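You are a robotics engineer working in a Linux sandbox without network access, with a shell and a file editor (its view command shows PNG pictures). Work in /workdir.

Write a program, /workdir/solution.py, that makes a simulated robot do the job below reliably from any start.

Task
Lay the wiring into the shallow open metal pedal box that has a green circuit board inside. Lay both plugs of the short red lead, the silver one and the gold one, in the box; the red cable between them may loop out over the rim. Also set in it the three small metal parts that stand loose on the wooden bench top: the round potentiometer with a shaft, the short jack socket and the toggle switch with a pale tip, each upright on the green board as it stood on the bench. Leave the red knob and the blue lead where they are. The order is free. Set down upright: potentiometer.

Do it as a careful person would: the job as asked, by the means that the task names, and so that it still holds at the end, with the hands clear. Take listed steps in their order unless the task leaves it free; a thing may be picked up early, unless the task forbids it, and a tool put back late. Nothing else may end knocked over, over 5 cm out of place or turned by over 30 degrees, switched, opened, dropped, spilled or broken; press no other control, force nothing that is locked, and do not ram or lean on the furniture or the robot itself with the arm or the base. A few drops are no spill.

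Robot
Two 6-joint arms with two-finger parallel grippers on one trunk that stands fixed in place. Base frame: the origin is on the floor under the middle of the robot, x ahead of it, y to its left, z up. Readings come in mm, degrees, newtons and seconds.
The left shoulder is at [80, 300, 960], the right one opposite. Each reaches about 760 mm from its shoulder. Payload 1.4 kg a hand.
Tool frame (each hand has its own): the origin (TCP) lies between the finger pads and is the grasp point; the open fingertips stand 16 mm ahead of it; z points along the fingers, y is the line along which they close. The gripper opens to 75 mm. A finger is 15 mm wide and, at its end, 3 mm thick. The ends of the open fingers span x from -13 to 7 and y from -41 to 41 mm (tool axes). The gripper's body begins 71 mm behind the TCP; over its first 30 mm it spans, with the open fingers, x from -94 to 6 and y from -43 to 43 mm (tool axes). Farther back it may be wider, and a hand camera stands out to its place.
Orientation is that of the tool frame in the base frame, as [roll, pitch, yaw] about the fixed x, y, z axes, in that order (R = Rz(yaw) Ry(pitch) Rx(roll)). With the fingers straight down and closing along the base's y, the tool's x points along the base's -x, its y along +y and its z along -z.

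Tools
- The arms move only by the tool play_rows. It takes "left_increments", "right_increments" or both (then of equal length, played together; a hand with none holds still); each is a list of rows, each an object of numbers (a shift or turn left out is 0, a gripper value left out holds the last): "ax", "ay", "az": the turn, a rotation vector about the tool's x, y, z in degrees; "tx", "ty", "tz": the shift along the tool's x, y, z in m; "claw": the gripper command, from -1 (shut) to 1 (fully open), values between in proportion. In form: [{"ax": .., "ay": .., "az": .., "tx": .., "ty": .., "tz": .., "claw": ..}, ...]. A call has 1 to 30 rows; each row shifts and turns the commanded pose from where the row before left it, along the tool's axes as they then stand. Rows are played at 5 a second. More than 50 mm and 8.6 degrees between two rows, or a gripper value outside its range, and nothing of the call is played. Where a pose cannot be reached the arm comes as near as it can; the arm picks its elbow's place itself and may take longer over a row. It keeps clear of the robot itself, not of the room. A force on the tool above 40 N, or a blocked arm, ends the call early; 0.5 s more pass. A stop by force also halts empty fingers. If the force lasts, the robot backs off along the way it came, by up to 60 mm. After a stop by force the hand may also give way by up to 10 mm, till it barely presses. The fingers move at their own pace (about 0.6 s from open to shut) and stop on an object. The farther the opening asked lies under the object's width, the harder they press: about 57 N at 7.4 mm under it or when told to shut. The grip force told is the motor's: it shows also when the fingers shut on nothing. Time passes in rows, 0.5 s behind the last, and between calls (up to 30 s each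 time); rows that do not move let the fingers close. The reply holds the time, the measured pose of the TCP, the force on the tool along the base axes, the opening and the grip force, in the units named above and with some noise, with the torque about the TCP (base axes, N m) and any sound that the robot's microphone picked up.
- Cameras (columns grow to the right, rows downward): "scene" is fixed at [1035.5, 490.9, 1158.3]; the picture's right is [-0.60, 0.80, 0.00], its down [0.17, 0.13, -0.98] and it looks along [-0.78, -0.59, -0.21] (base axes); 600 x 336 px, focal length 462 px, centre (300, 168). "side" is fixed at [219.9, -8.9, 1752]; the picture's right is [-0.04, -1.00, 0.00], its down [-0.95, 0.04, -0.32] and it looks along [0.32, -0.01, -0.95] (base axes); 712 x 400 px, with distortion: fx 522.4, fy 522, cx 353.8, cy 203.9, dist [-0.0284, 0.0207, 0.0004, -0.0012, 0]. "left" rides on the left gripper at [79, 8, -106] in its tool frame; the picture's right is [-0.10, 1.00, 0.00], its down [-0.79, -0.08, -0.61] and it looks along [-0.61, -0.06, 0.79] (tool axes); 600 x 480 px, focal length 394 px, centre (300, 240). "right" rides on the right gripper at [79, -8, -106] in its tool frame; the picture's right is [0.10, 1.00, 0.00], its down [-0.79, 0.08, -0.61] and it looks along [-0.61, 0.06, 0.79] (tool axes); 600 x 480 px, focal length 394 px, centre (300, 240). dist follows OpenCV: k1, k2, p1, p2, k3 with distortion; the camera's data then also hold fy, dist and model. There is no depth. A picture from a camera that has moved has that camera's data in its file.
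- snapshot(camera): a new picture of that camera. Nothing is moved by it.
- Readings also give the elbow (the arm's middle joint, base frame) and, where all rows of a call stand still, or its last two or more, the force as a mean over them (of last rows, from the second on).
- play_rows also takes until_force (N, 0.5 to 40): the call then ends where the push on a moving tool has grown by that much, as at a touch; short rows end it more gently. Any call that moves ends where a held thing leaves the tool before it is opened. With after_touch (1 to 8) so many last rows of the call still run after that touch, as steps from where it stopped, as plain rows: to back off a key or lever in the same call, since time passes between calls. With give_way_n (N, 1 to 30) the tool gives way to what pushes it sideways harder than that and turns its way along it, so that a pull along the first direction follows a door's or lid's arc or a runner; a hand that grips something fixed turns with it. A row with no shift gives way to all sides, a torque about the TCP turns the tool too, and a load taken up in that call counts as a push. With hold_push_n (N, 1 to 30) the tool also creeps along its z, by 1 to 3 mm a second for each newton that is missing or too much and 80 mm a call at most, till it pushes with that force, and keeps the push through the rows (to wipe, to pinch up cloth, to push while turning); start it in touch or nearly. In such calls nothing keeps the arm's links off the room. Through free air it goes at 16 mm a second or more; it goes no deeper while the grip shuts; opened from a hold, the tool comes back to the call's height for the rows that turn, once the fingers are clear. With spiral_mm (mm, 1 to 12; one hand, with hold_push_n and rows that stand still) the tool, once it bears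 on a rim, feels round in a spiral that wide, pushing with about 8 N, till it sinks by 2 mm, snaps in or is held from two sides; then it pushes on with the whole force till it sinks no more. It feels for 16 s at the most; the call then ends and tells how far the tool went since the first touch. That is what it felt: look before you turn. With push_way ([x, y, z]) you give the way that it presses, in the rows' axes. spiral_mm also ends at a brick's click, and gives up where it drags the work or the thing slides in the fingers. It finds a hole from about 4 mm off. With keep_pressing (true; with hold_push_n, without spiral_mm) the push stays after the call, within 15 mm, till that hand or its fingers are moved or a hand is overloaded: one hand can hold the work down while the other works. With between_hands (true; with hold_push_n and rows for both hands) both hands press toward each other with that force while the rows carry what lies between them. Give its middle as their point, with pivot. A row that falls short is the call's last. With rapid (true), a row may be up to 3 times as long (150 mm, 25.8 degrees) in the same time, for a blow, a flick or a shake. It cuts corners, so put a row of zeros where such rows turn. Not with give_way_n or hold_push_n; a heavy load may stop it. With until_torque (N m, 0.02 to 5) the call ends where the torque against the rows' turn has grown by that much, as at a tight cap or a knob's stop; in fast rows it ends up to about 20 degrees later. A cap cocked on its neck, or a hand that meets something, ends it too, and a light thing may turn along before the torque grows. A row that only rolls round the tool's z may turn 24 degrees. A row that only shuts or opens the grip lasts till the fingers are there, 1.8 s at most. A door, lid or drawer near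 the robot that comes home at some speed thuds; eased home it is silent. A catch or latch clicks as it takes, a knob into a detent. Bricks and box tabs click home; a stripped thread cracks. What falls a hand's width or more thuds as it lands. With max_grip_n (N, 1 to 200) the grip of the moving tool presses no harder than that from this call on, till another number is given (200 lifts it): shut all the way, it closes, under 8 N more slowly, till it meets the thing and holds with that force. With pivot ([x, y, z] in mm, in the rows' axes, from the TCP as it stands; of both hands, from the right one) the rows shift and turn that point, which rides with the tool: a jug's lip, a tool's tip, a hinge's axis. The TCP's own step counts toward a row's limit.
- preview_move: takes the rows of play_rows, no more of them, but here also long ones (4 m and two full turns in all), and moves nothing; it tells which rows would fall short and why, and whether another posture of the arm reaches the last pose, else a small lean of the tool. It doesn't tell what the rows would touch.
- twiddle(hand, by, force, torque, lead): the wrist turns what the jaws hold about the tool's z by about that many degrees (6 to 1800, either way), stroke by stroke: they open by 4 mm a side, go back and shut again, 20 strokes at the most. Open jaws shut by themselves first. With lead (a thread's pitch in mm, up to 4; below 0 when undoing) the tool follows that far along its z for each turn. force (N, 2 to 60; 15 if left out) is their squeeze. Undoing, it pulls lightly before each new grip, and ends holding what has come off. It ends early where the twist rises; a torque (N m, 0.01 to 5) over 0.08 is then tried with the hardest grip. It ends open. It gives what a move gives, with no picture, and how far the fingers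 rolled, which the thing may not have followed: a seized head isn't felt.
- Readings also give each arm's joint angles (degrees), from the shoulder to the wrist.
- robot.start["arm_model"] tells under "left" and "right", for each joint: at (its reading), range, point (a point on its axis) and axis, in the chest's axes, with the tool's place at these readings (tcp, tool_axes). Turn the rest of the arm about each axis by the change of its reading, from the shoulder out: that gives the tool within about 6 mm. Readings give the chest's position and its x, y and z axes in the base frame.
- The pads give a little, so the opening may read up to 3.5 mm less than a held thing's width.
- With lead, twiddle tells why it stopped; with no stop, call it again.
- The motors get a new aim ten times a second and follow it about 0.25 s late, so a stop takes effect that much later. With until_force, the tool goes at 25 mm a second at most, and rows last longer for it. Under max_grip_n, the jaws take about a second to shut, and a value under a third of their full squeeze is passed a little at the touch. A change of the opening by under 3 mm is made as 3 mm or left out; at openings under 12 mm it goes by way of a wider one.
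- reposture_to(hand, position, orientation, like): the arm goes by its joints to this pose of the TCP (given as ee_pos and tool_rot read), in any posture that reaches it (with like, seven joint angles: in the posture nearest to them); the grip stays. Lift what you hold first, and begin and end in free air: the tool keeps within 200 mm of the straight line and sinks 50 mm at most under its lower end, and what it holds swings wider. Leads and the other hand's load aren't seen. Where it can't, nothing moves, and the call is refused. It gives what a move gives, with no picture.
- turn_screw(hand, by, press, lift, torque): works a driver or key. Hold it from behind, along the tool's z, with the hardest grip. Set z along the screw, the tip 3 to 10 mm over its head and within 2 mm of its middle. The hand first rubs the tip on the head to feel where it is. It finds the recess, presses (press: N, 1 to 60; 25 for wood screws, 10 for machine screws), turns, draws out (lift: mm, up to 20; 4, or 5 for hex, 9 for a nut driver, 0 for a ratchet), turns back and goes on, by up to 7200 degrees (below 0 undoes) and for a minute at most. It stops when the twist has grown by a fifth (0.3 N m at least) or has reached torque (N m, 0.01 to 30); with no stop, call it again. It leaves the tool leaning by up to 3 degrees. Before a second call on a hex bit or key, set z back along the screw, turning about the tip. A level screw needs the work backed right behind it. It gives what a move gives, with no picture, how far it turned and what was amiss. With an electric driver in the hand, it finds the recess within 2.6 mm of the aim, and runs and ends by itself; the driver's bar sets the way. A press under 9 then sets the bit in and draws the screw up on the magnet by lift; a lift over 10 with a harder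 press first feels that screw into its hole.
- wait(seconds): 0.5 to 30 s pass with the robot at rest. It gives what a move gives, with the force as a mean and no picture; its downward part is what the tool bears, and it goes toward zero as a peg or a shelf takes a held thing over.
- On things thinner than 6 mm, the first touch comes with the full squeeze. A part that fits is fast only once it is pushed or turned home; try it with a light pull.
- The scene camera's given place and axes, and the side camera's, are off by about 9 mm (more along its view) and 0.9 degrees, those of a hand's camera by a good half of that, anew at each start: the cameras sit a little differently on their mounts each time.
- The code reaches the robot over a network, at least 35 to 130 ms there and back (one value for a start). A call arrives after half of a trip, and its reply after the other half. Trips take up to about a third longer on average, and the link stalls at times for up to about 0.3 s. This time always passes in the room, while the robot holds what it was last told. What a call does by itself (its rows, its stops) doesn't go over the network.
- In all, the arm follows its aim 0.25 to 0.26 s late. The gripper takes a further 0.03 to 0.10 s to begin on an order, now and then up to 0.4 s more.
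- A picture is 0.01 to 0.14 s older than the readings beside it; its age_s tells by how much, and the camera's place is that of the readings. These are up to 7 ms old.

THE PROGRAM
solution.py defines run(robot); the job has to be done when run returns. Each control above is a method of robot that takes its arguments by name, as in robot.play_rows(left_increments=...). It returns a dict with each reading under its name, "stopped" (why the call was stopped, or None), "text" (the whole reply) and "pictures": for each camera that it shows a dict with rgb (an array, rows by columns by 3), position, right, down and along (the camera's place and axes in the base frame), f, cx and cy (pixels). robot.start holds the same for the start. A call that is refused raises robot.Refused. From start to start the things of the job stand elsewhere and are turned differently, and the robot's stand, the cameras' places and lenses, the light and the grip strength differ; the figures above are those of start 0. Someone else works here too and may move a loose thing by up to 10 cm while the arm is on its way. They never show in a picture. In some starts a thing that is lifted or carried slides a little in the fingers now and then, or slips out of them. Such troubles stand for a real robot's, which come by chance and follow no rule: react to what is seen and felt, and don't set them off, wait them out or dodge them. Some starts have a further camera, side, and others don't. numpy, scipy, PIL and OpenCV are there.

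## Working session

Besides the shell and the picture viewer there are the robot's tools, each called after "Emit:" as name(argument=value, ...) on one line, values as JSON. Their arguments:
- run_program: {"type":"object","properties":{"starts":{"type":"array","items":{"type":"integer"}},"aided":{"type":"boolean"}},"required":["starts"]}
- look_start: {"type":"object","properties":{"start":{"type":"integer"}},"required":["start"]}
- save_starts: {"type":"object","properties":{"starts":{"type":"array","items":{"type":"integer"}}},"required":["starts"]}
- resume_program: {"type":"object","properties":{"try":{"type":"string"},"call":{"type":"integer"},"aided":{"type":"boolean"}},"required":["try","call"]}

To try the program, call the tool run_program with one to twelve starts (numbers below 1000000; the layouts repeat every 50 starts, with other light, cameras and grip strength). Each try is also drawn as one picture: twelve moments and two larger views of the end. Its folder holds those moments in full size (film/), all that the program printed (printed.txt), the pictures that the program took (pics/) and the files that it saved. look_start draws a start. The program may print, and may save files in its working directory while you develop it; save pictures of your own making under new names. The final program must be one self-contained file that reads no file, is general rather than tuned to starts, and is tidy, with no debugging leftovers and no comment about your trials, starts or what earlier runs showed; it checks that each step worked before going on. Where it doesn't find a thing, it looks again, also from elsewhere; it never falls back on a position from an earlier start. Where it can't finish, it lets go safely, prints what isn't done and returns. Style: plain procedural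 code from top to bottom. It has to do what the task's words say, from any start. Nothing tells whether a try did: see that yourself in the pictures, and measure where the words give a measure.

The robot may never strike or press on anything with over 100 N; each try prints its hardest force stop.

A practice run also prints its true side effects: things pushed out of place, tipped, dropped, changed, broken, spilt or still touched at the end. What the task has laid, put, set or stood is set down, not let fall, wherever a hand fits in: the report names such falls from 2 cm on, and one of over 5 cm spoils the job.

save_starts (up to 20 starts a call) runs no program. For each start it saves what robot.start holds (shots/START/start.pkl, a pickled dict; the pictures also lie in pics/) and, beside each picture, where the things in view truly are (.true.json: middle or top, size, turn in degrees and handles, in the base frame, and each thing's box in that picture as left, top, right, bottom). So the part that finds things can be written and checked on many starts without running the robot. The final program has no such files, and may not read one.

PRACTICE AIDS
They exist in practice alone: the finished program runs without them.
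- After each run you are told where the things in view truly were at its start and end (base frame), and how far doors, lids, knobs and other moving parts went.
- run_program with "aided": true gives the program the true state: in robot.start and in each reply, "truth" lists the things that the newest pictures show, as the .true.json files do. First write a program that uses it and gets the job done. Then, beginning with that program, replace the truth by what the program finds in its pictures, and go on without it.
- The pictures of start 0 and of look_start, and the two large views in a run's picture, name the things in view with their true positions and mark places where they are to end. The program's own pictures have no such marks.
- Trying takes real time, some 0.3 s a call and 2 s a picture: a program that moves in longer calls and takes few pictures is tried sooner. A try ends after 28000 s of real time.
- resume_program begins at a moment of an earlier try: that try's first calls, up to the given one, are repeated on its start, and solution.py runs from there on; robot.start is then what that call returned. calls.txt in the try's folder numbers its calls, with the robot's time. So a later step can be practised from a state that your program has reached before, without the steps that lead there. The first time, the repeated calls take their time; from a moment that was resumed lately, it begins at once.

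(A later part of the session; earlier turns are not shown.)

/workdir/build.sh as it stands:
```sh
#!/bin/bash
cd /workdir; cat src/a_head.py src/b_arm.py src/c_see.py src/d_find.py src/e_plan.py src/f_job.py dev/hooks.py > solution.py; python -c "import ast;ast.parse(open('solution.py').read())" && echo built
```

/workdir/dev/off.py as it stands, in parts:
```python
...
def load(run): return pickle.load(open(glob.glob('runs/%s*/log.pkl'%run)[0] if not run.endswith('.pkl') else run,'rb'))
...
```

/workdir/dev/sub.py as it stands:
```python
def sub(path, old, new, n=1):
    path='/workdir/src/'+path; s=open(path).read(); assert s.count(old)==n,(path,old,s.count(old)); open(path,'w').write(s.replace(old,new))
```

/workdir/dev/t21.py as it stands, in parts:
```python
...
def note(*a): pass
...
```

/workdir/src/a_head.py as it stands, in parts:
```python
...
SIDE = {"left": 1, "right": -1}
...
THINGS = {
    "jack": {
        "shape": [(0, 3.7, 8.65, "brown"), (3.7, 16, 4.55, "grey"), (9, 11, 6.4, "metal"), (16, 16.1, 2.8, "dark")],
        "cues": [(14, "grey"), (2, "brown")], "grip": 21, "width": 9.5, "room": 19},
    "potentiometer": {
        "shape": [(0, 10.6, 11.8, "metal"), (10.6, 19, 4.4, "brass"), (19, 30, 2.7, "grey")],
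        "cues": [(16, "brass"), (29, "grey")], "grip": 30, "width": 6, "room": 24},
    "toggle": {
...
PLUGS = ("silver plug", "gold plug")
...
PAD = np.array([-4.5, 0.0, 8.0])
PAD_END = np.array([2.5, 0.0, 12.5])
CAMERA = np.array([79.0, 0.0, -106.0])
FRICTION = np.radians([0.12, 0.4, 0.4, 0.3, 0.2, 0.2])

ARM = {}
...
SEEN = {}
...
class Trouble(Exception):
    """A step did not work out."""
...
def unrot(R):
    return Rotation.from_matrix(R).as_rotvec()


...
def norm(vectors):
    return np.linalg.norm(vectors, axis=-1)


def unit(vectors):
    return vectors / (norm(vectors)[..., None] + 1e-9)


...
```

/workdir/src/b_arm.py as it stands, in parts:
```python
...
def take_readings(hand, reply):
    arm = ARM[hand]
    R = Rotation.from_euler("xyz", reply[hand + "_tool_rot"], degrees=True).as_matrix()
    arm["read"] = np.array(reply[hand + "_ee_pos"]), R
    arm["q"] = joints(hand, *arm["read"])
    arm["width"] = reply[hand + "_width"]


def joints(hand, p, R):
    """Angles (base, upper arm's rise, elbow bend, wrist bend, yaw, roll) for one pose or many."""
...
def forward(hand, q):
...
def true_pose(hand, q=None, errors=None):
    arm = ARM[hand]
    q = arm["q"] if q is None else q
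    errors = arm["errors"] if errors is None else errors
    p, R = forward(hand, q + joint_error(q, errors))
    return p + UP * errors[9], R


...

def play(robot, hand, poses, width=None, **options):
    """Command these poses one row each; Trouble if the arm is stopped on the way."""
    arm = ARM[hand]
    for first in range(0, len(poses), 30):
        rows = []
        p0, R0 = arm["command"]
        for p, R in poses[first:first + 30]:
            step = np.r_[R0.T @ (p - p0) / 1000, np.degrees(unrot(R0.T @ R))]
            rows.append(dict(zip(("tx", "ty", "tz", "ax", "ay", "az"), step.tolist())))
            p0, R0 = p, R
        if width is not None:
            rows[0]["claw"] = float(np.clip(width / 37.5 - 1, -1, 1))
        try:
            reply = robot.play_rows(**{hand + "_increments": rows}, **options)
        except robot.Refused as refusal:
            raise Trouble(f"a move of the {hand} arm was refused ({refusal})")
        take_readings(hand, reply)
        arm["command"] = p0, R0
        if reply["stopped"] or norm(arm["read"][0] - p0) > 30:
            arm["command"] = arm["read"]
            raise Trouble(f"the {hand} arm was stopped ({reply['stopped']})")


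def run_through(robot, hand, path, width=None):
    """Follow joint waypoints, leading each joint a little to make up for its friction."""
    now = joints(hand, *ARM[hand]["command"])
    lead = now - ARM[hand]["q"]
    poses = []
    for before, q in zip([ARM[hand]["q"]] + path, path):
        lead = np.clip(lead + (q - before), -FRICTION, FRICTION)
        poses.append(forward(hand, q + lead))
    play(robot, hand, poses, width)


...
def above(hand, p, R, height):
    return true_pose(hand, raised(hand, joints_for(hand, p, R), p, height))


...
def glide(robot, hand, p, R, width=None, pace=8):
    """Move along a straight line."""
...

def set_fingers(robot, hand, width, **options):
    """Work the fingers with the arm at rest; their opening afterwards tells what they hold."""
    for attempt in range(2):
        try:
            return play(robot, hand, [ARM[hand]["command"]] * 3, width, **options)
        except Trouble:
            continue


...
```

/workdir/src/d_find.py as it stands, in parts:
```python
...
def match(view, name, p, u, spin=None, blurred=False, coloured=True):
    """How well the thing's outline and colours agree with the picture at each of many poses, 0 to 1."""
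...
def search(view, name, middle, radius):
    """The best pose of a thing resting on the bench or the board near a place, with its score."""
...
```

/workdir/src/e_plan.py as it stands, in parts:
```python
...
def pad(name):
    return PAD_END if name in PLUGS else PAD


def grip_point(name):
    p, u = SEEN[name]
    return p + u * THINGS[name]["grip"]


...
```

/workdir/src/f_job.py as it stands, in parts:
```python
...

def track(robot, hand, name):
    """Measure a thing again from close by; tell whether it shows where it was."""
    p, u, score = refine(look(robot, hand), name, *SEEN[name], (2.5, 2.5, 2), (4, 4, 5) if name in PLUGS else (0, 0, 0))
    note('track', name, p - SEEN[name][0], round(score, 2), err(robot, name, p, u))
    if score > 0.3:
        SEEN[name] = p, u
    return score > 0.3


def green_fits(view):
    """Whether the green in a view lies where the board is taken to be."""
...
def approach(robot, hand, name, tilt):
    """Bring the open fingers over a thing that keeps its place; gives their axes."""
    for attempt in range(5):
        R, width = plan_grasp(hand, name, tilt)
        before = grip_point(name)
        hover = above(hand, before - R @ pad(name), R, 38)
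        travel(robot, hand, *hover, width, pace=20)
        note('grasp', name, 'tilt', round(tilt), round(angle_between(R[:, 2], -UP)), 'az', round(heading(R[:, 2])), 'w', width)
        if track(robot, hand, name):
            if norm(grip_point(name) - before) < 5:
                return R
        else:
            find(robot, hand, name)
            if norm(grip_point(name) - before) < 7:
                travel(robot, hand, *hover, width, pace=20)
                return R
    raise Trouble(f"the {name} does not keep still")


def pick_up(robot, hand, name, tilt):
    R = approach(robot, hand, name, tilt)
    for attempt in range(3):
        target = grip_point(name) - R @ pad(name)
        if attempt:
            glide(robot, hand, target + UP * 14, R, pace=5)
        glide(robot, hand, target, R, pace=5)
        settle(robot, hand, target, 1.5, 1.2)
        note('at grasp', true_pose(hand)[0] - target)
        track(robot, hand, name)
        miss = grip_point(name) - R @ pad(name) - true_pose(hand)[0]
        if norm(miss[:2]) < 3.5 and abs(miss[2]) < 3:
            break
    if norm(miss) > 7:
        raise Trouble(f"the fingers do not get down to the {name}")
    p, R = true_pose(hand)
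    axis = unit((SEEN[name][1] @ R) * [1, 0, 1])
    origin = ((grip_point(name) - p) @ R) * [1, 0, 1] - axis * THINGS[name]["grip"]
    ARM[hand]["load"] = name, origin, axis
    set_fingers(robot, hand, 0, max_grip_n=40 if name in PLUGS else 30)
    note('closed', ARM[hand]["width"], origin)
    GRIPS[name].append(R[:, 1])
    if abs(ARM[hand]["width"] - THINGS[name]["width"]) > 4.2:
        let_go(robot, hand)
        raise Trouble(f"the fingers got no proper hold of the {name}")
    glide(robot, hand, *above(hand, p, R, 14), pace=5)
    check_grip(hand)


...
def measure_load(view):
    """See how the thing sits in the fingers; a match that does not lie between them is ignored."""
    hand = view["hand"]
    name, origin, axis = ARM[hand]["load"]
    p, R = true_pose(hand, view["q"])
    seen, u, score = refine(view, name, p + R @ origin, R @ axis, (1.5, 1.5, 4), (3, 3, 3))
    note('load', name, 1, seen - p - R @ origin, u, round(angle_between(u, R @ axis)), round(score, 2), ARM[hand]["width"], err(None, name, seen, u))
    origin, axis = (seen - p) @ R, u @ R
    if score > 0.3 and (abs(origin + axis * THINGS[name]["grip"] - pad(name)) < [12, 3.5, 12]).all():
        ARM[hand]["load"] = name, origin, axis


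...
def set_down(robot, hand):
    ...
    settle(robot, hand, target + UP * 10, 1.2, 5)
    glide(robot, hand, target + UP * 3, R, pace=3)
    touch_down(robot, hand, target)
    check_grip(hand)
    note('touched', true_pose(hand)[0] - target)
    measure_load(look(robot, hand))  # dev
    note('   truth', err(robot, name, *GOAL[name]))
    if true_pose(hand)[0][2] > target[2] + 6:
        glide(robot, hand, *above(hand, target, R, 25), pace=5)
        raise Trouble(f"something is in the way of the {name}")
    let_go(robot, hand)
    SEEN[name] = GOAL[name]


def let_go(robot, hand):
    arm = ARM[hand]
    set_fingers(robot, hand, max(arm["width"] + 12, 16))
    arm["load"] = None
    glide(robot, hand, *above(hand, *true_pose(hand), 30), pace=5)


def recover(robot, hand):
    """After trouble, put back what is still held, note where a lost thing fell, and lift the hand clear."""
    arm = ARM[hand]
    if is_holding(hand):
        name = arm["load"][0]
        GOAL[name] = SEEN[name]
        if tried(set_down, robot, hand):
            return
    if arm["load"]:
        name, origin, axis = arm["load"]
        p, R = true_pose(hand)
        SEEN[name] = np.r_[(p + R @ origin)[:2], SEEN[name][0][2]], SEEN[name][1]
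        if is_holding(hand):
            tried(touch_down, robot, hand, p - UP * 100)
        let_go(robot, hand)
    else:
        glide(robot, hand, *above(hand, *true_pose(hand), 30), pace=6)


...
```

```bash
cd /workdir && python - <<'E'
import sys; sys.path.insert(0,'dev')
from sub import sub
sub('a_head.py','"grip": 21, "width": 9.5, "room": 19}','"grip": 15.5, "width": 9.5, "room": 19}')
sub('a_head.py','"grip": 30, "width": 6,','"grip": 31.5, "width": 6,')
sub('a_head.py','''FRICTION = np.radians([0.12, 0.4, 0.4, 0.3, 0.2, 0.2])
''','''
# How far a joint trails its command when it turns backward and forward.
FRICTION = np.radians([[-0.15, -0.45, -0.45, -0.3, -0.22, -0.22], [0.15, 0.8, 0.3, 0.3, 0.22, 0.22]])
''')
sub('b_arm.py','np.clip(lead + (q - before), -FRICTION, FRICTION)','np.clip(lead + (q - before), *FRICTION)')
sub('e_plan.py','''    return PAD_END if name in PLUGS else PAD
''','''    """The point of the fingers that goes to a thing's grip point: their very end for low things."""
    return PAD_END if THINGS[name]["grip"] < 20 else PAD
''')
# fingers: open at once, narrow only half way along a move
sub('b_arm.py','''def play(robot, hand, poses, width=None, **options):
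    """Command these poses one row each; Trouble if the arm is stopped on the way."""
    arm = ARM[hand]
    for first in range(0, len(poses), 30):
        rows = []
        p0, R0 = arm["command"]
        for p, R in poses[first:first + 30]:
            step = np.r_[R0.T @ (p - p0) / 1000, np.degrees(unrot(R0.T @ R))]
            rows.append(dict(zip(("tx", "ty", "tz", "ax", "ay", "az"), step.tolist())))
            p0, R0 = p, R
        if width is not None:
            rows[0]["claw"] = float(np.clip(width / 37.5 - 1, -1, 1))
        try:
            reply = robot.play_rows(**{hand + "_increments": rows}, **options)
        except robot.Refused as refusal:
            raise Trouble(f"a move of the {hand} arm was refused ({refusal})")
        take_readings(hand, reply)
        arm["command"] = p0, R0
        if reply["stopped"] or norm(arm["read"][0] - p0) > 30:
''','''def play(robot, hand, poses, width=None, **options):
    """Command these poses one row each; Trouble if the arm is stopped. Fingers narrow only from half way on."""
    arm, rows = ARM[hand], []
    for (p0, R0), (p, R) in zip([arm["command"]] + poses, poses):
        step = np.r_[R0.T @ (p - p0) / 1000, np.degrees(unrot(R0.T @ R))]
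        rows.append(dict(zip(("tx", "ty", "tz", "ax", "ay", "az"), step.tolist())))
    if width is not None:
        rows[len(rows) // 2 if width < arm["width"] else 0]["claw"] = float(np.clip(width / 37.5 - 1, -1, 1))
    for first in range(0, len(rows), 30):
        try:
            reply = robot.play_rows(**{hand + "_increments": rows[first:first + 30]}, **options)
        except robot.Refused as refusal:
            raise Trouble(f"a move of the {hand} arm was refused ({refusal})")
        take_readings(hand, reply)
        arm["command"] = poses[:first + 30][-1]
        if reply["stopped"] or norm(arm["read"][0] - arm["command"][0]) > 30:
''')
sub('b_arm.py','''def set_fingers(robot, hand, width, **options):
    """Work the fingers with the arm at rest; their opening afterwards tells what they hold."""
    for attempt in range(2):
        try:
            return play(robot, hand, [ARM[hand]["command"]] * 3, width, **options)
        except Trouble:
            continue
''','''def rise(robot, hand, height):
    """Lift the hand until the readings show that it has gained this height."""
    top = true_pose(hand)[0][2] + height
    for attempt in range(3):
        p, R = true_pose(hand)
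        if p[2] < top:
            glide(robot, hand, *above(hand, p, R, top - p[2] + 6), pace=5)


def set_fingers(robot, hand, width, **options):
    """Work the fingers with the shoulder's pull taken off; their opening afterwards tells what they hold."""
    for attempt in range(2):
        q = joints(hand, *ARM[hand]["command"])
        q[1] = ARM[hand]["q"][1]
        try:
            return play(robot, hand, [forward(hand, q)] * 4, width, **options)
        except Trouble:
            continue
''')
sub('f_job.py','    glide(robot, hand, *above(hand, p, R, 14), pace=5)\n','    rise(robot, hand, 8)\n')
sub('f_job.py','        glide(robot, hand, *above(hand, target, R, 25), pace=5)\n','        rise(robot, hand, 12)\n')
sub('f_job.py','    glide(robot, hand, *above(hand, *true_pose(hand), 30), pace=5)\n','    rise(robot, hand, 27)\n')
sub('f_job.py','        glide(robot, hand, *above(hand, *true_pose(hand), 30), pace=6)\n','        rise(robot, hand, 27)\n')
sub('f_job.py','''    """Measure a thing again from close by; tell whether it shows where it was."""''','''    """Measure a thing again from close by; gives the score of the match."""''')
sub('f_job.py','''    return score > 0.3


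def green''','''    return score


def green''')
sub('f_job.py','        if track(robot, hand, name):\n','        if track(robot, hand, name) > 0.3:\n')
sub('f_job.py','''        track(robot, hand, name)
        miss =''','''        if track(robot, hand, name) < 0.12:
            raise Trouble(f"the {name} is not between the fingers")
        miss =''')
sub('f_job.py','''    p, R = true_pose(hand)
    axis = unit((SEEN[name][1] @ R) * [1, 0, 1])
    origin = ((grip_point(name) - p) @ R) * [1, 0, 1] - axis * THINGS[name]["grip"]
    ARM[hand]["load"] = name, origin, axis
    set_fingers(robot, hand, 0, max_grip_n=40 if name in PLUGS else 30)
    note('closed', ARM[hand]["width"], origin)
''','''    set_fingers(robot, hand, 0, max_grip_n=40 if name in PLUGS else 30)
    p, R = true_pose(hand)
    axis = unit((SEEN[name][1] @ R) * [1, 0, 1])
    ARM[hand]["load"] = name, ((grip_point(name) - p) @ R) * [1, 0, 1] - axis * THINGS[name]["grip"], axis
    note('closed', ARM[hand]["width"], ARM[hand]["load"][1])
''')
E
./build.sh; grep -n "above(" src/*.py
```

```text
built
src/b_arm.py:131:def above(hand, p, R, height):
src/b_arm.py:177:            glide(robot, hand, *above(hand, p, R, top - p[2] + 6), pace=5)
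src/f_job.py:110:        hover = above(hand, before - R @ pad(name), R, 38)
src/f_job.py:194:        travel(robot, hand, *above(hand, target, R, 18), pace=12)
src/f_job.py:199:            travel(robot, hand, *above(hand, target, R, 40), pace=12)
```

```bash
cd /workdir && sed -i 's/if score > 0.3 and (abs(origin/if score > 0.2 and (abs(origin/' src/f_job.py && ./build.sh && cat > dev/sum.py <<'E'
import glob,re,sys,numpy as np
for f in sorted(sum([glob.glob('/workdir/runs/%s*/notes.txt'%a) for a in sys.argv[1:]],[])):
    L=open(f).read().split('\n'); print('==',f.split('/')[-2],[l for l in L if 'END' in l][0][:40])
    print('   closed',[l.split()[2] for l in L if ' closed ' in l],'| grasp z',[l.split()[-1][:-1] for l in L if 'at grasp' in l],'| touched z',[l.split()[-1][:-1] for l in L if 'touched' in l])
    print('   placed err',[re.search(r'err (\[.*?\])',l)[1] for l in L if '   truth' in l and 'err' in l],'gaps',[l.split()[2] for l in L if ' layout ' in l])
    for l in L:
        if re.search('TROUBLE|SOUND|STOPPED',l): print('   ',l[:140])
E
```

```text
built
```

Emit:
run_program(starts=[30,54,75,58,59,60], aided=true)

```text
start 30: the program ran to its end; ended at 217 s after 151 calls; force stops 0; side effects: none; picture: runs/023_start30/film.png
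truly, at the start (base frame, mm): red lead silver plug middle [513.0, -135.0, 867.0], turned -90.0 degrees; open pedal chassis middle [548.0, -1.0, 880.0], turned -178.0 degrees; red lead gold plug middle [513.0, -195.0, 867.0], turned 90.0 degrees; potentiometer middle [487.0, 159.0, 875.0], turned 132.0 degrees; spare jack middle [680.0, 147.0, 868.0], turned 42.0 degrees; spare toggle middle [604.0, 250.0, 880.0], turned -79.0 degrees; blue lead silver plug middle [513.0, -275.0, 867.0], turned -90.0 degrees; spare knob middle [520.0, 280.0, 867.0], turned 90.0 degrees; blue lead gold plug middle [513.0, -335.0, 867.0], turned 90.0 degrees; rechargeable battery middle [550.0, -455.0, 889.0], turned -90.0 degrees; blue lead middle [625.0, -299.0, 864.0]; rechargeable battery middle [550.0, -485.0, 889.0], turned -90.0 degrees; battery holder middle [550.0, -500.0, 871.0], turned -90.0 degrees; rechargeable battery middle [550.0, -515.0, 889.0], turned -90.0 degrees; red lead middle [625.0, -159.0, 864.0]; rechargeable battery middle [550.0, -545.0, 889.0], turned -90.0 degrees
truly, at the end (base frame, mm): red lead silver plug middle [557.0, -2.0, 896.0], turned 125.0 degrees; open pedal chassis middle [548.0, -1.0, 880.0], turned -178.0 degrees; red lead gold plug middle [560.0, -31.0, 896.0], turned 85.0 degrees; potentiometer middle [533.0, 11.0, 903.0], turned 122.0 degrees; spare jack middle [556.0, 28.0, 896.0], turned 28.0 degrees; spare toggle middle [507.0, -5.0, 908.0], turned -106.0 degrees; blue lead gold plug middle [513.0, -335.0, 867.0], turned 90.0 degrees; blue lead silver plug middle [513.0, -275.0, 867.0], turned -90.0 degrees; spare knob middle [520.0, 280.0, 867.0], turned 90.0 degrees; rechargeable battery middle [550.0, -455.0, 889.0],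 turned -90.0 degrees; rechargeable battery middle [550.0, -485.0, 889.0], turned -90.0 degrees; rechargeable battery middle [550.0, -515.0, 889.0], turned -90.0 degrees; battery holder middle [550.0, -500.0, 871.0], turned -90.0 degrees; rechargeable battery middle [550.0, -545.0, 889.0], turned -90.0 degrees; blue lead middle [625.0, -299.0, 864.0]; guitar pickup middle [540.0, -670.0, 869.0], turned -100.0 degrees
truly, parts that move: tuner power switch turns from -12 (shut) to 12 (open) degrees: -12 at the start, -12 to -12 on the way, -12 at the end; guitar volume knob turns from 0 (shut) to 300 (open) degrees: 300 at the start, 300 to 300 on the way, 300 at the end; guitar tone knob turns from 0 (shut) to 300 (open) degrees: 300 at the start, 300 to 300 on the way, 300 at the end
The jack is in the box.
The potentiometer is in the box.
The toggle is in the box.
The silver plug is in the box.
The gold plug is in the box.

start 54: the program ran to its end; ended at 238 s after 166 calls; force stops 0; side effects: none; picture: runs/023_start54/film.png
truly, at the start (base frame, mm): red lead silver plug middle [513.0, -185.0, 867.0], turned -90.0 degrees; open pedal chassis middle [575.0, -71.0, 880.0], turned 176.0 degrees; red lead gold plug middle [513.0, -245.0, 867.0], turned 90.0 degrees; potentiometer middle [463.0, 222.0, 875.0], turned -10.0 degrees; spare jack middle [683.0, 247.0, 868.0], turned 25.0 degrees; spare toggle middle [569.0, 6.0, 880.0], turned -62.0 degrees; blue lead silver plug middle [513.0, -325.0, 867.0], turned -90.0 degrees; spare knob middle [520.0, 230.0, 867.0], turned 90.0 degrees; blue lead gold plug middle [513.0, -385.0, 867.0], turned 90.0 degrees; blue lead middle [625.0, -349.0, 864.0]; red lead middle [625.0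, -209.0, 864.0]; rechargeable battery middle [550.0, -505.0, 889.0], turned -90.0 degrees; rechargeable battery middle [550.0, -535.0, 889.0], turned -90.0 degrees; battery holder middle [550.0, -550.0, 871.0], turned -90.0 degrees; rechargeable battery middle [550.0, -565.0, 889.0], turned -90.0 degrees; rechargeable battery middle [550.0, -595.0, 889.0], turned -90.0 degrees
truly, at the end (base frame, mm): red lead silver plug middle [587.0, -67.0, 895.0], turned 103.0 degrees; open pedal chassis middle [575.0, -71.0, 880.0], turned 177.0 degrees; red lead gold plug middle [583.0, -97.0, 895.0], turned 88.0 degrees; potentiometer middle [558.0, -58.0, 903.0], turned -36.0 degrees; spare jack middle [585.0, -44.0, 896.0], turned -13.0 degrees; spare toggle middle [536.0, -78.0, 908.0], turned -26.0 degrees; blue lead gold plug middle [513.0, -385.0, 867.0], turned 90.0 degrees; blue lead silver plug middle [513.0, -325.0, 867.0], turned -90.0 degrees; spare knob middle [520.0, 230.0, 867.0], turned 90.0 degrees; rechargeable battery middle [550.0, -505.0, 889.0], turned -90.0 degrees; rechargeable battery middle [550.0, -535.0, 889.0], turned -90.0 degrees; battery holder middle [550.0, -550.0, 871.0], turned -90.0 degrees; rechargeable battery middle [550.0, -565.0, 889.0], turned -90.0 degrees; blue lead middle [625.0, -349.0, 864.0]; rechargeable battery middle [550.0, -595.0, 889.0], turned -90.0 degrees; guitar pickup middle [540.0, -720.0, 869.0], turned -100.0 degrees
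truly, parts that move: tuner power switch turns from -12 (shut) to 12 (open) degrees: -12 at the start, -12 to -12 on the way, -12 at the end; guitar sixth string slides from 0 (shut) to 3 (open) mm: -0 at the start, -0 to -0 on the way, -0 at the end; guitar fifth string slides from 0 (shut) to 3 (open) mm: -0 at the start, -0 to -0 on the way, -0 at the end; guitar volume knob turns from 0 (shut) to 300 (open) degrees: 300 at the start, 300 to 300 on the way, 300 at the end; guitar fourth string slides from 0 (shut) to 3 (open) mm: -0 at the start, -0 to -0 on the way, -0 at the end; guitar third string slides from 0 (shut) to 3 (open) mm: -0 at the start, -0 to -0 on the way, -0 at the end
The jack is in the box.
The potentiometer is in the box.
The toggle is in the box.
The silver plug is in the box.
The gold plug is in the box.

start 75: the program ran to its end; ended at 274 s after 199 calls; force stops 0; side effects: none; picture: runs/023_start75/film.png
truly, at the start (base frame, mm): red lead silver plug middle [513.0, -235.0, 867.0], turned -90.0 degrees; open pedal chassis middle [600.0, -120.0, 880.0], turned 180.0 degrees; red lead gold plug middle [513.0, -295.0, 867.0], turned 90.0 degrees; potentiometer middle [573.0, -38.0, 875.0], turned -122.0 degrees; spare jack middle [498.0, 34.0, 868.0], turned -63.0 degrees; spare toggle middle [693.0, 141.0, 880.0], turned 150.0 degrees; blue lead silver plug middle [513.0, -375.0, 867.0], turned -90.0 degrees; spare knob middle [520.0, 180.0, 867.0], turned 90.0 degrees; blue lead gold plug middle [513.0, -435.0, 867.0], turned 90.0 degrees; red lead middle [625.0, -259.0, 864.0]; blue lead middle [625.0, -399.0, 864.0]; rechargeable battery middle [550.0, -555.0, 889.0], turned -90.0 degrees; rechargeable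 battery middle [550.0, -585.0, 889.0], turned -90.0 degrees; battery holder middle [550.0, -600.0, 871.0], turned -90.0 degrees; guitar lead silver plug middle [731.0, -207.0, 867.0], turned 151.0 degrees; rechargeable battery middle [550.0, -615.0, 889.0], turned -90.0 degrees
truly, at the end (base frame, mm): red lead silver plug middle [614.0, -122.0, 896.0], turned 109.0 degrees; open pedal chassis middle [601.0, -120.0, 880.0], turned -180.0 degrees; red lead gold plug middle [615.0, -148.0, 897.0], turned 71.0 degrees; potentiometer middle [565.0, -141.0, 903.0], turned -129.0 degrees; spare jack middle [562.0, -114.0, 896.0], turned -52.0 degrees; spare toggle middle [588.0, -92.0, 908.0], turned 124.0 degrees; blue lead silver plug middle [513.0, -375.0, 867.0], turned -90.0 degrees; blue lead gold plug middle [513.0, -435.0, 867.0], turned 90.0 degrees; spare knob middle [520.0, 180.0, 867.0], turned 90.0 degrees; rechargeable battery middle [550.0, -555.0, 889.0], turned -90.0 degrees; rechargeable battery middle [550.0, -585.0, 889.0], turned -90.0 degrees; blue lead middle [625.0, -399.0, 864.0]; battery holder middle [550.0, -600.0, 871.0], turned -90.0 degrees; rechargeable battery middle [550.0, -615.0, 889.0], turned -90.0 degrees; rechargeable battery middle [550.0, -645.0, 889.0], turned -90.0 degrees
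truly, parts that move: tuner power switch turns from -12 (shut) to 12 (open) degrees: -12 at the start, -12 to -12 on the way, -12 at the end; guitar volume knob turns from 0 (shut) to 300 (open) degrees: 300 at the start, 300 to 300 on the way, 300 at the end; guitar tone knob turns from 0 (shut) to 300 (open) degrees: 300 at the start, 300 to 300 on the way, 300 at the end; guitar sixth string slides from 0 (shut) to 3 (open) mm: -0 at the start, -0 to -0 on the way, -0 at the end; guitar fifth string slides from 0 (shut) to 3 (open) mm: -0 at the start, -0 to -0 on the way, -0 at the end
Trouble: the box is no longer where it was
The jack is in the box.
The potentiometer is in the box.
The toggle is in the box.
The silver plug is in the box.
The gold plug is in the box.

start 58: the program ran to its end; ended at 283 s after 190 calls; force stops 0; side effects: none; picture: runs/023_start58/film.png
truly, at the start (base frame, mm): red lead silver plug middle [513.0, -135.0, 867.0], turned -90.0 degrees; open pedal chassis middle [584.0, 21.0, 880.0], turned -51.0 degrees; red lead gold plug middle [513.0, -195.0, 867.0], turned 90.0 degrees; potentiometer middle [480.0, 108.0, 875.0], turned -150.0 degrees; spare jack middle [649.0, 328.0, 868.0], turned -114.0 degrees; spare toggle middle [665.0, 149.0, 880.0], turned 157.0 degrees; spare knob middle [520.0, 280.0, 867.0], turned 90.0 degrees; blue lead silver plug middle [513.0, -275.0, 867.0], turned -90.0 degrees; blue lead gold plug middle [513.0, -335.0, 867.0], turned 90.0 degrees; rechargeable battery middle [550.0, -455.0, 889.0], turned -90.0 degrees; blue lead middle [625.0, -299.0, 864.0]; rechargeable battery middle [550.0, -485.0, 889.0], turned -90.0 degrees; battery holder middle [550.0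, -500.0, 871.0], turned -90.0 degrees; rechargeable battery middle [550.0, -515.0, 889.0], turned -90.0 degrees; red lead middle [625.0, -159.0, 864.0]; rechargeable battery middle [550.0, -545.0, 889.0], turned -90.0 degrees
truly, at the end (base frame, mm): red lead silver plug middle [588.0, -3.0, 896.0], turned 135.0 degrees; open pedal chassis middle [584.0, 21.0, 880.0], turned -51.0 degrees; red lead gold plug middle [601.0, -19.0, 896.0], turned 111.0 degrees; potentiometer middle [591.0, 45.0, 903.0], turned -149.0 degrees; spare jack middle [565.0, 17.0, 896.0], turned -174.0 degrees; spare toggle middle [560.0, 48.0, 908.0], turned 149.0 degrees; spare knob middle [520.0, 280.0, 867.0], turned 90.0 degrees; blue lead gold plug middle [513.0, -335.0, 867.0], turned 90.0 degrees; blue lead silver plug middle [513.0, -275.0, 867.0], turned -90.0 degrees; rechargeable battery middle [550.0, -455.0, 889.0], turned -90.0 degrees; rechargeable battery middle [550.0, -485.0, 889.0], turned -90.0 degrees; rechargeable battery middle [550.0, -515.0, 889.0], turned -90.0 degrees; battery holder middle [550.0, -500.0, 871.0], turned -90.0 degrees; rechargeable battery middle [550.0, -545.0, 889.0], turned -90.0 degrees; blue lead middle [625.0, -299.0, 864.0]; guitar pickup middle [540.0, -670.0, 869.0], turned -100.0 degrees
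truly, parts that move: tuner power switch turns from -12 (shut) to 12 (open) degrees: -12 at the start, -12 to -12 on the way, -12 at the end; guitar sixth string slides from 0 (shut) to 3 (open) mm: -0 at the start, -0 to -0 on the way, -0 at the end; guitar fifth string slides from 0 (shut) to 3 (open) mm: -0 at the start, -0 to -0 on the way, -0 at the end; guitar fourth string slides from 0 (shut) to 3 (open) mm: -0 at the start, -0 to -0 on the way, -0 at the end; guitar volume knob turns from 0 (shut) to 300 (open) degrees: 300 at the start, 300 to 300 on the way, 300 at the end; guitar tone knob turns from 0 (shut) to 300 (open) degrees: 300 at the start, 300 to 300 on the way, 300 at the end
Trouble: the fingers got no proper hold of the jack
Trouble: the fingers got no proper hold of the toggle
The jack is in the box.
The potentiometer is in the box.
The toggle is in the box.
The silver plug is in the box.
The gold plug is in the box.

start 59: the program ran to its end; ended at 213 s after 148 calls; force stops 0; side effects: none; picture: runs/023_start59/film.png
truly, at the start (base frame, mm): red lead silver plug middle [463.0, -235.0, 867.0], turned -90.0 degrees; open pedal chassis middle [550.0, -120.0, 880.0], turned 180.0 degrees; red lead gold plug middle [463.0, -295.0, 867.0], turned 90.0 degrees; potentiometer middle [522.0, -32.0, 875.0], turned -54.0 degrees; spare jack middle [416.0, 129.0, 868.0], turned -75.0 degrees; spare toggle middle [437.0, 4.0, 880.0], turned 6.0 degrees; blue lead silver plug middle [463.0, -375.0, 867.0], turned -90.0 degrees; spare knob middle [470.0, 180.0, 867.0], turned 90.0 degrees; blue lead gold plug middle [463.0, -435.0, 867.0], turned 90.0 degrees; red lead middle [575.0, -259.0, 864.0]; blue lead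 middle [575.0, -399.0, 864.0]; rechargeable battery middle [500.0, -555.0, 889.0], turned -90.0 degrees; guitar lead silver plug middle [681.0, -207.0, 867.0], turned 151.0 degrees; rechargeable battery middle [500.0, -585.0, 889.0], turned -90.0 degrees; battery holder middle [500.0, -600.0, 871.0], turned -90.0 degrees; rechargeable battery middle [500.0, -615.0, 889.0], turned -90.0 degrees
truly, at the end (base frame, mm): red lead silver plug middle [563.0, -120.0, 896.0], turned 107.0 degrees; open pedal chassis middle [550.0, -120.0, 880.0], turned 180.0 degrees; red lead gold plug middle [565.0, -149.0, 897.0], turned 59.0 degrees; potentiometer middle [535.0, -109.0, 903.0], turned -60.0 degrees; spare jack middle [559.0, -93.0, 896.0], turned -85.0 degrees; spare toggle middle [510.0, -127.0, 908.0], turned 0.0 degrees; blue lead silver plug middle [463.0, -375.0, 867.0], turned -90.0 degrees; blue lead gold plug middle [463.0, -435.0, 867.0], turned 90.0 degrees; spare knob middle [470.0, 180.0, 867.0], turned 90.0 degrees; rechargeable battery middle [500.0, -555.0, 889.0], turned -90.0 degrees; blue lead middle [575.0, -399.0, 864.0]; rechargeable battery middle [500.0, -585.0, 889.0], turned -90.0 degrees; battery holder middle [500.0, -600.0, 871.0], turned -90.0 degrees; rechargeable battery middle [500.0, -615.0, 889.0], turned -90.0 degrees; rechargeable battery middle [500.0, -645.0, 889.0], turned -90.0 degrees; battery tester middle [680.0, -550.0, 901.0], turned -90.0 degrees
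truly, parts that move: tuner power switch turns from -12 (shut) to 12 (open) degrees: -12 at the start, -12 to -12 on the way, -12 at the end
The jack is in the box.
The potentiometer is in the box.
The toggle is in the box.
The silver plug is in the box.
The gold plug is in the box.

start 60: the program ran to its end; ended at 246 s after 165 calls; force stops 0; side effects: none; picture: runs/023_start60/film.png
truly, at the start (base frame, mm): red lead silver plug middle [513.0, -185.0, 867.0], turned -90.0 degrees; open pedal chassis middle [606.0, -6.0, 880.0], turned -122.0 degrees; red lead gold plug middle [513.0, -245.0, 867.0], turned 90.0 degrees; potentiometer middle [542.0, 110.0, 875.0], turned 61.0 degrees; spare jack middle [529.0, 187.0, 868.0], turned 2.0 degrees; spare toggle middle [674.0, 206.0, 880.0], turned -26.0 degrees; blue lead silver plug middle [513.0, -325.0, 867.0], turned -90.0 degrees; spare knob middle [520.0, 230.0, 867.0], turned 90.0 degrees; blue lead gold plug middle [513.0, -385.0, 867.0], turned 90.0 degrees; blue lead middle [625.0, -349.0, 864.0]; red lead middle [625.0, -209.0, 864.0]; rechargeable battery middle [550.0, -505.0, 889.0], turned -90.0 degrees; rechargeable battery middle [550.0, -535.0, 889.0], turned -90.0 degrees; battery holder middle [550.0, -550.0, 871.0], turned -90.0 degrees; rechargeable battery middle [550.0, -565.0, 889.0], turned -90.0 degrees; rechargeable battery middle [550.0, -595.0, 889.0], turned -90.0 degrees
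truly, at the end (base frame, mm): red lead silver plug middle [604.0, -7.0, 896.0], turned -137.0 degrees; open pedal chassis middle [606.0, -6.0, 880.0], turned -123.0 degrees; red lead gold plug middle [595.0, -37.0, 896.0], turned -104.0 degrees; potentiometer middle [626.0, 23.0, 903.0], turned 49.0 degrees; spare jack middle [599.0, 16.0, 896.0], turned -41.0 degrees; spare toggle middle [577.0, 1.0, 908.0], turned -50.0 degrees; blue lead gold plug middle [513.0, -385.0, 867.0], turned 90.0 degrees; blue lead silver plug middle [513.0, -325.0, 867.0], turned -90.0 degrees; spare knob middle [520.0, 230.0, 867.0], turned 90.0 degrees; rechargeable battery middle [550.0, -505.0, 889.0], turned -90.0 degrees; rechargeable battery middle [550.0, -535.0, 889.0], turned -90.0 degrees; battery holder middle [550.0, -550.0, 871.0], turned -90.0 degrees; rechargeable battery middle [550.0, -565.0, 889.0], turned -90.0 degrees; rechargeable battery middle [550.0, -595.0, 889.0], turned -90.0 degrees; blue lead middle [625.0, -349.0, 864.0]; guitar pickup middle [540.0, -720.0, 869.0], turned -100.0 degrees
truly, parts that move: tuner power switch turns from -12 (shut) to 12 (open) degrees: -12 at the start, -12 to -12 on the way, -12 at the end; guitar volume knob turns from 0 (shut) to 300 (open) degrees: 300 at the start, 300 to 300 on the way, 300 at the end; guitar tone knob turns from 0 (shut) to 300 (open) degrees: 300 at the start, 300 to 300 on the way, 300 at the end; guitar sixth string slides from 0 (shut) to 3 (open) mm: -0 at the start, -0 to -0 on the way, -0 at the end
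The jack is in the box.
The potentiometer is in the box.
The toggle is in the box.
The silver plug is in the box.
The gold plug is in the box.
```

```bash
cd /workdir && python dev/sum.py 023; grep -B7 -A1 TROUBLE runs/023_start75/notes.txt runs/023_start58/notes.txt -h | cut -c1-150
```

```text
== 023_start30 [48] END 216.6 151 cpu 18.21 ['jack', 'p
   closed ['8.1', '4.7', '6.5', '13.9', '13.9'] | grasp z ['1.1', '1.2', '-0.9', '0.1', '0.7', '0.5'] | touched z ['0.2', '-0.2', '0.7', '0.9', '1.4']
   placed err ['[ 3.2 -2.9 -0.5]', '[ 2.8 -3.  -0.5]', '[ 4.1 -4.4 -2.5]', '[-0.9 -3.6  0. ]', '[ 2.7  1.5 -1. ]'] gaps ['6.7', '4.8', '3.2', '3.7', '1.1']
== 023_start54 [52] END 237.6 166 cpu 18.29 ['jack', 'p
   closed ['8.0', '4.8', '6.3', '13.7', '13.7'] | grasp z ['-0.3', '-0.2', '-4.3', '-2.4', '', '1.5', '2.9'] | touched z ['0.6', '0.7', '0.8', '', '0.8']
   placed err ['[ 3.7 -2.2 -0.5]', '[ 5.3 -2.3 -1.5]', '[ 2.1 -4.1 -4.5]', '[-1.  -1.7 -1. ]', '[ 3.8 -0.8 -1. ]'] gaps ['6.6', '6.8', '1.2', '1.0', '1.4']
== 023_start58 [64] END 282.5 190 cpu 21.01 ['jack', 'p
   closed ['16.2', '7.8', '4.6', '12.8', '6.5', '13.6', '13.4'] | grasp z ['-3.1', '-3.6', '0.4', '-1.3', '-7.9', '-2.1', '0.7', '0.7'] | touched z ['1.2', '0.4', '1.2', '0.6', '1.3']
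   placed err ['[-1.4  1.  -0.5]', '[ 1.4  0.1 -0.5]', '[ 2.7 -0.2 -0.5]', '[-0.1 -0.1  0. ]', '[ 0.6  5.3 -1. ]'] gaps ['6.3', '6.2', '6.2', '6.3', '6.3', '6.2', '2.8']
    [20] TROUBLE the fingers got no proper hold of the jack
    [37] TROUBLE the fingers got no proper hold of the toggle
== 023_start59 [48] END 212.5 148 cpu 17.72 ['jack', 'p
   closed ['7.7', '4.5', '6.7', '14.1', '13.8'] | grasp z ['0.8', '', '0.9', '-0.9', '1.3'] | touched z ['0.1', '-0.3', '', '', '0.7']
   placed err ['[ 1.6 -0.6 -1.5]', '[ 3.  -0.1 -0.5]', '[ 3.1 -2.5 -0.5]', '[-0.3  1.1  0. ]', '[-1.   1.7 -1. ]'] gaps ['6.5', '6.6', '6.6', '4.9', '3.6']
== 023_start60 [56] END 246.3 165 cpu 18.73 ['jack', 'p
   closed ['7.9', '4.6', '6.3', '14.2', '13.9'] | grasp z ['0.9', '1.1', '-2.4', '0.3', '0.2'] | touched z ['1.1', '1.2', '0.9', '0.5', '1.3']
   placed err ['[ 3.4 -2.7 -2.5]', '[ 2.3 -0.2 -1.5]', '[ 3.3 -0.5 -1.5]', '[-1.5 -1.3  0. ]', '[1. 0. 0.]'] gaps ['5.1', '5.1', '5.0', '4.2', '2.1']
== 023_start75 [58] END 274.4 199 cpu 21.72 ['jack', 'p
   closed ['7.9', '4.6', '6.3', '13.9', '13.5', '13.5'] | grasp z ['', '-2.7', '', '-1.2', '0.3', '', '1.8', '', ''] | touched z ['1.3', '2.2', '1.4', '1.3', '0.2', '0.9']
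   placed err ['[ 0.5  0.8 -0.5]', '[-0.5 -0.3 -0.5]', '[ 2.6 -4.8 -1.5]', '[1.1 2.9 0. ]', '[-1.6 -1.8  0.1]', '[-0.5  1.1 -1. ]'] gaps ['6.2', '5.8', '5.7', '4.1', '3.4', '2.3']
    [48] TROUBLE the box is no longer where it was
[45] track gold plug [-3.2 -1.5 -0.6] 0.35 | err [-2.6 -3.2  0.9] tilt 90 yaw -66.0
[45] at grasp [-0.   0.3  1.8]
[46] track gold plug [-0.  -0.6  0.2] 0.37 | err [-2.6 -3.8  1.1] tilt 90 yaw -66.0
[46] closed 13.5 [ 5.7  0.  11.9]
[47] load gold plug 1 [ 1.   0.3 -0. ] [1.  0.3 0. ] 1 0.44 13.5 | err [-3.4  0.4  2.8] tilt 88 yaw -85.0
[47] box 12 False [ 9.9  5.  -4.8] [-9.4 -4.6 -1.5]
[48] box 19 False [24.  12.1 -4.8] [ 4.8 -3.3 -5.6]
[48] TROUBLE the box is no longer where it was
[49] load gold plug 1 [ 1.3  0.9 -1. ] [0.9 0.4 0. ] 1 0.54 13.5 | err [-1.4 -1.9  1.2] tilt 87 yaw -79.0
--
[18] locate toggle 0 [667.9 159.9 856.1] [0. 0. 1.] 0.61 | err [ 1.3  0.3 -3.9] tilt 0 yaw 157.0
[18] layout 6.3 [567.2  27.6 887.5] 0
[18] grasp jack tilt 36 36 az 4 w 31.5
[19] track jack [ 2.1 -1.2 -0.8] 0.73 | err [-2.5  5.4 -1.5] tilt 0 yaw -114.0
[19] at grasp [ 0.4  0.4 -3.1]
[20] track jack [ 0.4 -0.8 -1.6] 0.64 | err [-2.   4.6 -3.1] tilt 0 yaw -114.0
[20] closed 16.2 [ 7.9  0.  23. ]
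[20] TROUBLE the fingers got no proper hold of the jack
[21] box 66 True [-0.8 -1.5  0.9] [-0.4  0.2 -0.1]
--
[34] grasp toggle tilt 38 40 az -13 w 29.5
[35] track toggle [ 3.9 -2.4 -2.7] 0.63 | err [ 1.6  3.9 -2.9] tilt 0 yaw 157.0
[35] grasp toggle tilt 38 40 az -13 w 29.5
[36] track toggle [ 0.6 -1.5 -0.5] 0.63 | err [ 2.2  2.4 -3.3] tilt 0 yaw 157.0
[36] at grasp [ 1.   0.4 -1.3]
[37] track toggle [-2.1 -0.7  1. ] 0.6 | err [ 0.1  1.7 -2.3] tilt 0 yaw 157.0
[37] closed 12.8 [17.  -0.  31.8]
[37] TROUBLE the fingers got no proper hold of the toggle
[38] box 43 True [ 0.6 -0.1 -0.7] [-2.2 -1.6  0. ]
```

```bash
cd /workdir && cat > dev/t26.py <<'E'
exec(open('/workdir/dev/off.py').read())
run=sys.argv[1]; P=pickle.load(open('runs/%s/plays.pkl'%run,'rb')); L=load(run); a,b=int(sys.argv[2]),int(sys.argv[3]); h=L[a]['h']; ARM[h]=L[a]['arm']
f=lambda q: forward(h,q)[0]; r=lambda v:np.round(np.degrees(v[:4]),2).tolist()
for x in P:
    if L[a]['n']<=x['n']<=L[b]['n']+2:
        print(x['n'],x['who'][1 if x['who'][0]=='run_through' else 0],len(x['cmd']),'cmd-read0',f(x['cmd'][-1])-f(x['q0']),'moved',f(x['q1'])-f(x['q0']),'dq',r(x['q1']-x['q0']),'lead',r(x['cmd'][-1]-x['q1']))
E
python dev/t26.py 023_start58 18 20; echo; python dev/t26.py 023_start58 36 37; python - <<'E'
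exec(open('/workdir/dev/off.py').read())
np.set_printoptions(precision=2)
for d in sorted(glob.glob('runs/023*')+glob.glob('runs/022*')+glob.glob('runs/018*')):
    P=pickle.load(open(d+'/plays.pkl','rb')); out=[]
    for h in SIDE:
        D=np.array([np.r_[np.degrees(x['cmd'][-1]-np.vstack([x['c0'],x['cmd']])[max(-4,-len(x['cmd'])-1)]),np.degrees(x['cmd'][-1]-x['q1']),np.degrees(x['q1'][1])] for x in P if x['who'][0]=='run_through' and x['h']==h])
        D=D[D[:,12]<85]
        out.append(' '.join('%5.2f %5.2f |'%tuple(np.median(D[s*D[:,j]>0.6,6+j]) if (s*D[:,j]>0.6).any() else np.nan for s in (-1,1)) for j in (1,2,3)))
    print(d[5:],'  L ',out[0],'  R ',out[1])
E
```

```text
44 travel 13 cmd-read0 [ 58.1 165.1 -56.5] moved [ 57.2 162.8 -64.7] dq [16.92, 1.07, 20.77, -28.5] lead [0.27, 1.05, 0.6, -0.77]
46 glide 8 cmd-read0 [  1.5   0.9 -38.1] moved [  1.1   0.5 -28.6] dq [0.05, -3.28, -0.44, -0.56] lead [0.04, -1.3, -0.58, 0.13]
47 settle 1 cmd-read0 [ -0.5  -0.  -13.5] moved [ 1.3 -0.5 -4.5] dq [-0.06, -0.5, 0.13, -0.63] lead [0.07, -0.65, 0.5, -0.3]
48 settle 1 cmd-read0 [ -3.8   0.3 -11.2] moved [-2.3  0.2 -6.3] dq [0.03, -0.04, 1.13, -0.66] lead [0.04, -0.09, 0.79, -0.55]
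50 set_fingers 4 cmd-read0 [-1.3  0.1 -4. ] moved [-1.8 -1.2 -2.4] dq [-0.11, 0.06, 0.47, -0.01] lead [0.16, -0.06, 0.32, -0.53]
51 set_fingers 4 cmd-read0 [ 0.5  1.4 -1. ] moved [-0.   0.5  0.2] dq [0.06, -0.0, -0.05, 0.05] lead [0.1, 0.0, 0.37, -0.58]

101 glide 8 cmd-read0 [ -1.4  -2.3 -42.9] moved [ -0.4  -1.6 -34.7] dq [-0.16, -4.49, -2.37, 1.47] lead [-0.16, -0.42, 0.8, -0.67]
102 settle 1 cmd-read0 [ -1.6  -0.4 -12.2] moved [ 0.3  0.8 -7. ] dq [0.07, 0.01, 1.61, -1.59] lead [-0.21, -0.16, 0.59, -0.21]
104 set_fingers 4 cmd-read0 [-1.7 -1.2 -3.5] moved [-1.4  0.2 -2.2] dq [-0.04, -0.17, -0.08, 0.42] lead [-0.17, 0.17, 0.67, -0.64]
105 set_fingers 4 cmd-read0 [-0.5 -1.4 -3.1] moved [ 0.6 -0.6  0.3] dq [-0.05, 0.0, 0.03, -0.24] lead [-0.12, -0.0, 0.64, -0.4]
018_start18   L  -0.65  0.91 | -0.55  0.41 | -0.62  0.42 |   R  -0.68  0.87 | -0.27  0.62 | -0.49  0.15 |
018_start20   L  -0.74  0.85 | -0.88  0.15 | -0.41  0.48 |   R  -0.81  0.57 | -0.41 -0.02 | -0.50  0.29 |
018_start21   L  -0.77  0.53 | -0.84  0.05 | -0.24  0.42 |   R  -0.70  0.89 | -0.19  0.47 | -0.46 -0.10 |
018_start22   L  -0.54  0.96 | -0.61  0.51 | -0.40  0.29 |   R  -0.54  0.79 | -0.50  0.41 | -0.35  0.05 |
018_start23   L  -0.64  0.99 | -0.75  0.31 | -0.20  0.49 |   R  -0.51  0.81 | -0.48  0.09 | -0.25  0.23 |
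018_start24   L  -0.78  0.79 | -0.48  0.21 | -0.36  0.41 |   R  -0.70  0.62 | -0.66  0.06 | -0.24  0.15 |
022_start30   L  -0.63  0.96 | -0.34  0.35 | -0.32  0.53 |   R  -0.61  0.90 | -0.56  0.39 | -0.65  0.26 |
022_start51   L  -0.60  1.01 | -0.50  0.32 | -0.33  0.34 |   R  -0.61  0.73 | -0.31  0.15 | -0.37  0.00 |
022_start53   L  -0.85  0.81 | -0.85  0.14 | -0.29  0.36 |   R  -0.70  0.78 | -0.69  0.29 | -0.56  0.25 |
022_start54   L  -0.70  0.95 | -0.41  0.11 | -0.50  0.35 |   R  -0.63  0.95 | -0.49  0.35 | -0.42 -0.10 |
022_start56   L  -0.92  0.77 | -1.06 -0.04 | -0.30  0.75 |   R  -0.74  0.77 | -0.69  0.26 | -0.67  0.25 |
022_start75   L  -0.71  0.92 | -0.34 -0.12 | -0.30  0.31 |   R  -0.56  0.79 | -0.56  0.15 | -0.24  0.31 |
023_start30   L  -0.77  0.84 | -0.51  0.17 | -0.34  0.20 |   R  -0.57  0.73 | -0.80  0.15 | -0.29  0.51 |
023_start54   L  -0.85  0.87 | -0.75  0.04 | -0.19  0.55 |   R  -0.37  1.03 | -0.22  0.75 | -0.57 -0.04 |
023_start58   L  -0.78  0.80 | -0.73  0.02 | -0.20  0.59 |   R  -0.72  0.73 | -0.40 -0.15 | -0.30  0.40 |
023_start59   L  -0.85  0.64 | -0.82 -0.05 | -0.26  0.50 |   R  -0.62  0.78 | -0.63  0.27 | -0.68  0.22 |
023_start60   L  -0.86  0.81 | -0.78 -0.03 | -0.29  0.46 |   R  -1.10  0.35 | -1.22 -0.89 |  0.22  0.78 |
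023_start75   L  -0.60  1.03 |  0.06  0.59 | -0.86  0.45 |   R  -0.71  0.84 | -0.41  0.40 | -0.48  0.05 |
```

```bash
cd /workdir && cat > dev/t27.py <<'E'
exec(open('/workdir/dev/off.py').read())
np.set_printoptions(precision=2)
def sim(c0,cmd,q0,F,bias,tau,delay=0.15,dt=0.05):
    q=q0; T=len(cmd)*0.2+0.5+0.06; ts=np.arange(len(cmd)+1)*0.2; c=np.r_[c0,cmd]
    for u in np.interp(np.arange(0,T,dt)-delay,ts,c):
        e=u-q-bias; q+=(e-max(-F,min(F,e)))*(1-np.exp(-dt/tau))
    return q
for d in sys.argv[1:]:
    P=pickle.load(open('runs/%s/plays.pkl'%d,'rb'))
    for h in ('left',):
        X=[x for x in P if x['h']==h and (x['who'][0]!='run_through' or x['who'][1]=='glide') and np.degrees(x['q1'][1])<85]
        for j in range(4):
            def res(v): return [sim(np.degrees(x['c0'][j]),np.degrees(x['cmd'][:,j]),np.degrees(x['q0'][j]),*v)-np.degrees(x['q1'][j]) for x in X]
            f=least_squares(res,[0.3,0,0.3],bounds=([0,-2,0.03],[2,2,3]),loss='soft_l1',f_scale=0.1)
            print(d,h,'joint',j,'F,bias,tau',f.x,'n',len(X),'resid',np.percentile(abs(f.fun),[50,90,100]))
E
python dev/t27.py 023_start58 022_start30 023_start75 021_start30
```

```text
023_start58 left joint 0 F,bias,tau [ 0.22 -0.1   0.25] n 47 resid [0.06 0.17 0.27]
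023_start58 left joint 1 F,bias,tau [0.98 0.15 0.09] n 47 resid [0.12 0.44 0.83]
023_start58 left joint 2 F,bias,tau [ 0.47 -0.15  0.12] n 47 resid [0.26 0.81 1.43]
023_start58 left joint 3 F,bias,tau [0.28 0.03 0.03] n 47 resid [0.22 0.48 0.98]
022_start30 left joint 0 F,bias,tau [ 0.09 -0.08  1.21] n 69 resid [0.04 0.13 0.21]
022_start30 left joint 1 F,bias,tau [0.88 0.18 0.11] n 69 resid [0.14 0.49 1.33]
022_start30 left joint 2 F,bias,tau [0.1  0.11 0.25] n 69 resid [0.26 0.64 2.19]
022_start30 left joint 3 F,bias,tau [ 0.1  -0.06  0.19] n 69 resid [0.27 0.62 1.64]
023_start75 left joint 0 F,bias,tau [0.2  0.02 0.78] n 39 resid [0.04 0.1  0.21]
023_start75 left joint 1 F,bias,tau [1.   0.02 0.09] n 39 resid [0.09 0.29 0.92]
023_start75 left joint 2 F,bias,tau [ 0.47 -0.22  0.23] n 39 resid [0.13 0.46 0.77]
023_start75 left joint 3 F,bias,tau [0.37 0.02 0.16] n 39 resid [0.16 0.43 0.67]
021_start30 left joint 0 F,bias,tau [ 0.23 -0.07  0.1 ] n 77 resid [0.04 0.11 0.21]
021_start30 left joint 1 F,bias,tau [ 0.92 -0.05  0.12] n 77 resid [0.13 0.33 0.69]
021_start30 left joint 2 F,bias,tau [ 0.8  -0.18  0.17] n 77 resid [0.17 0.77 1.55]
021_start30 left joint 3 F,bias,tau [0.78 0.14 0.08] n 77 resid [0.24 0.63 1.78]
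```

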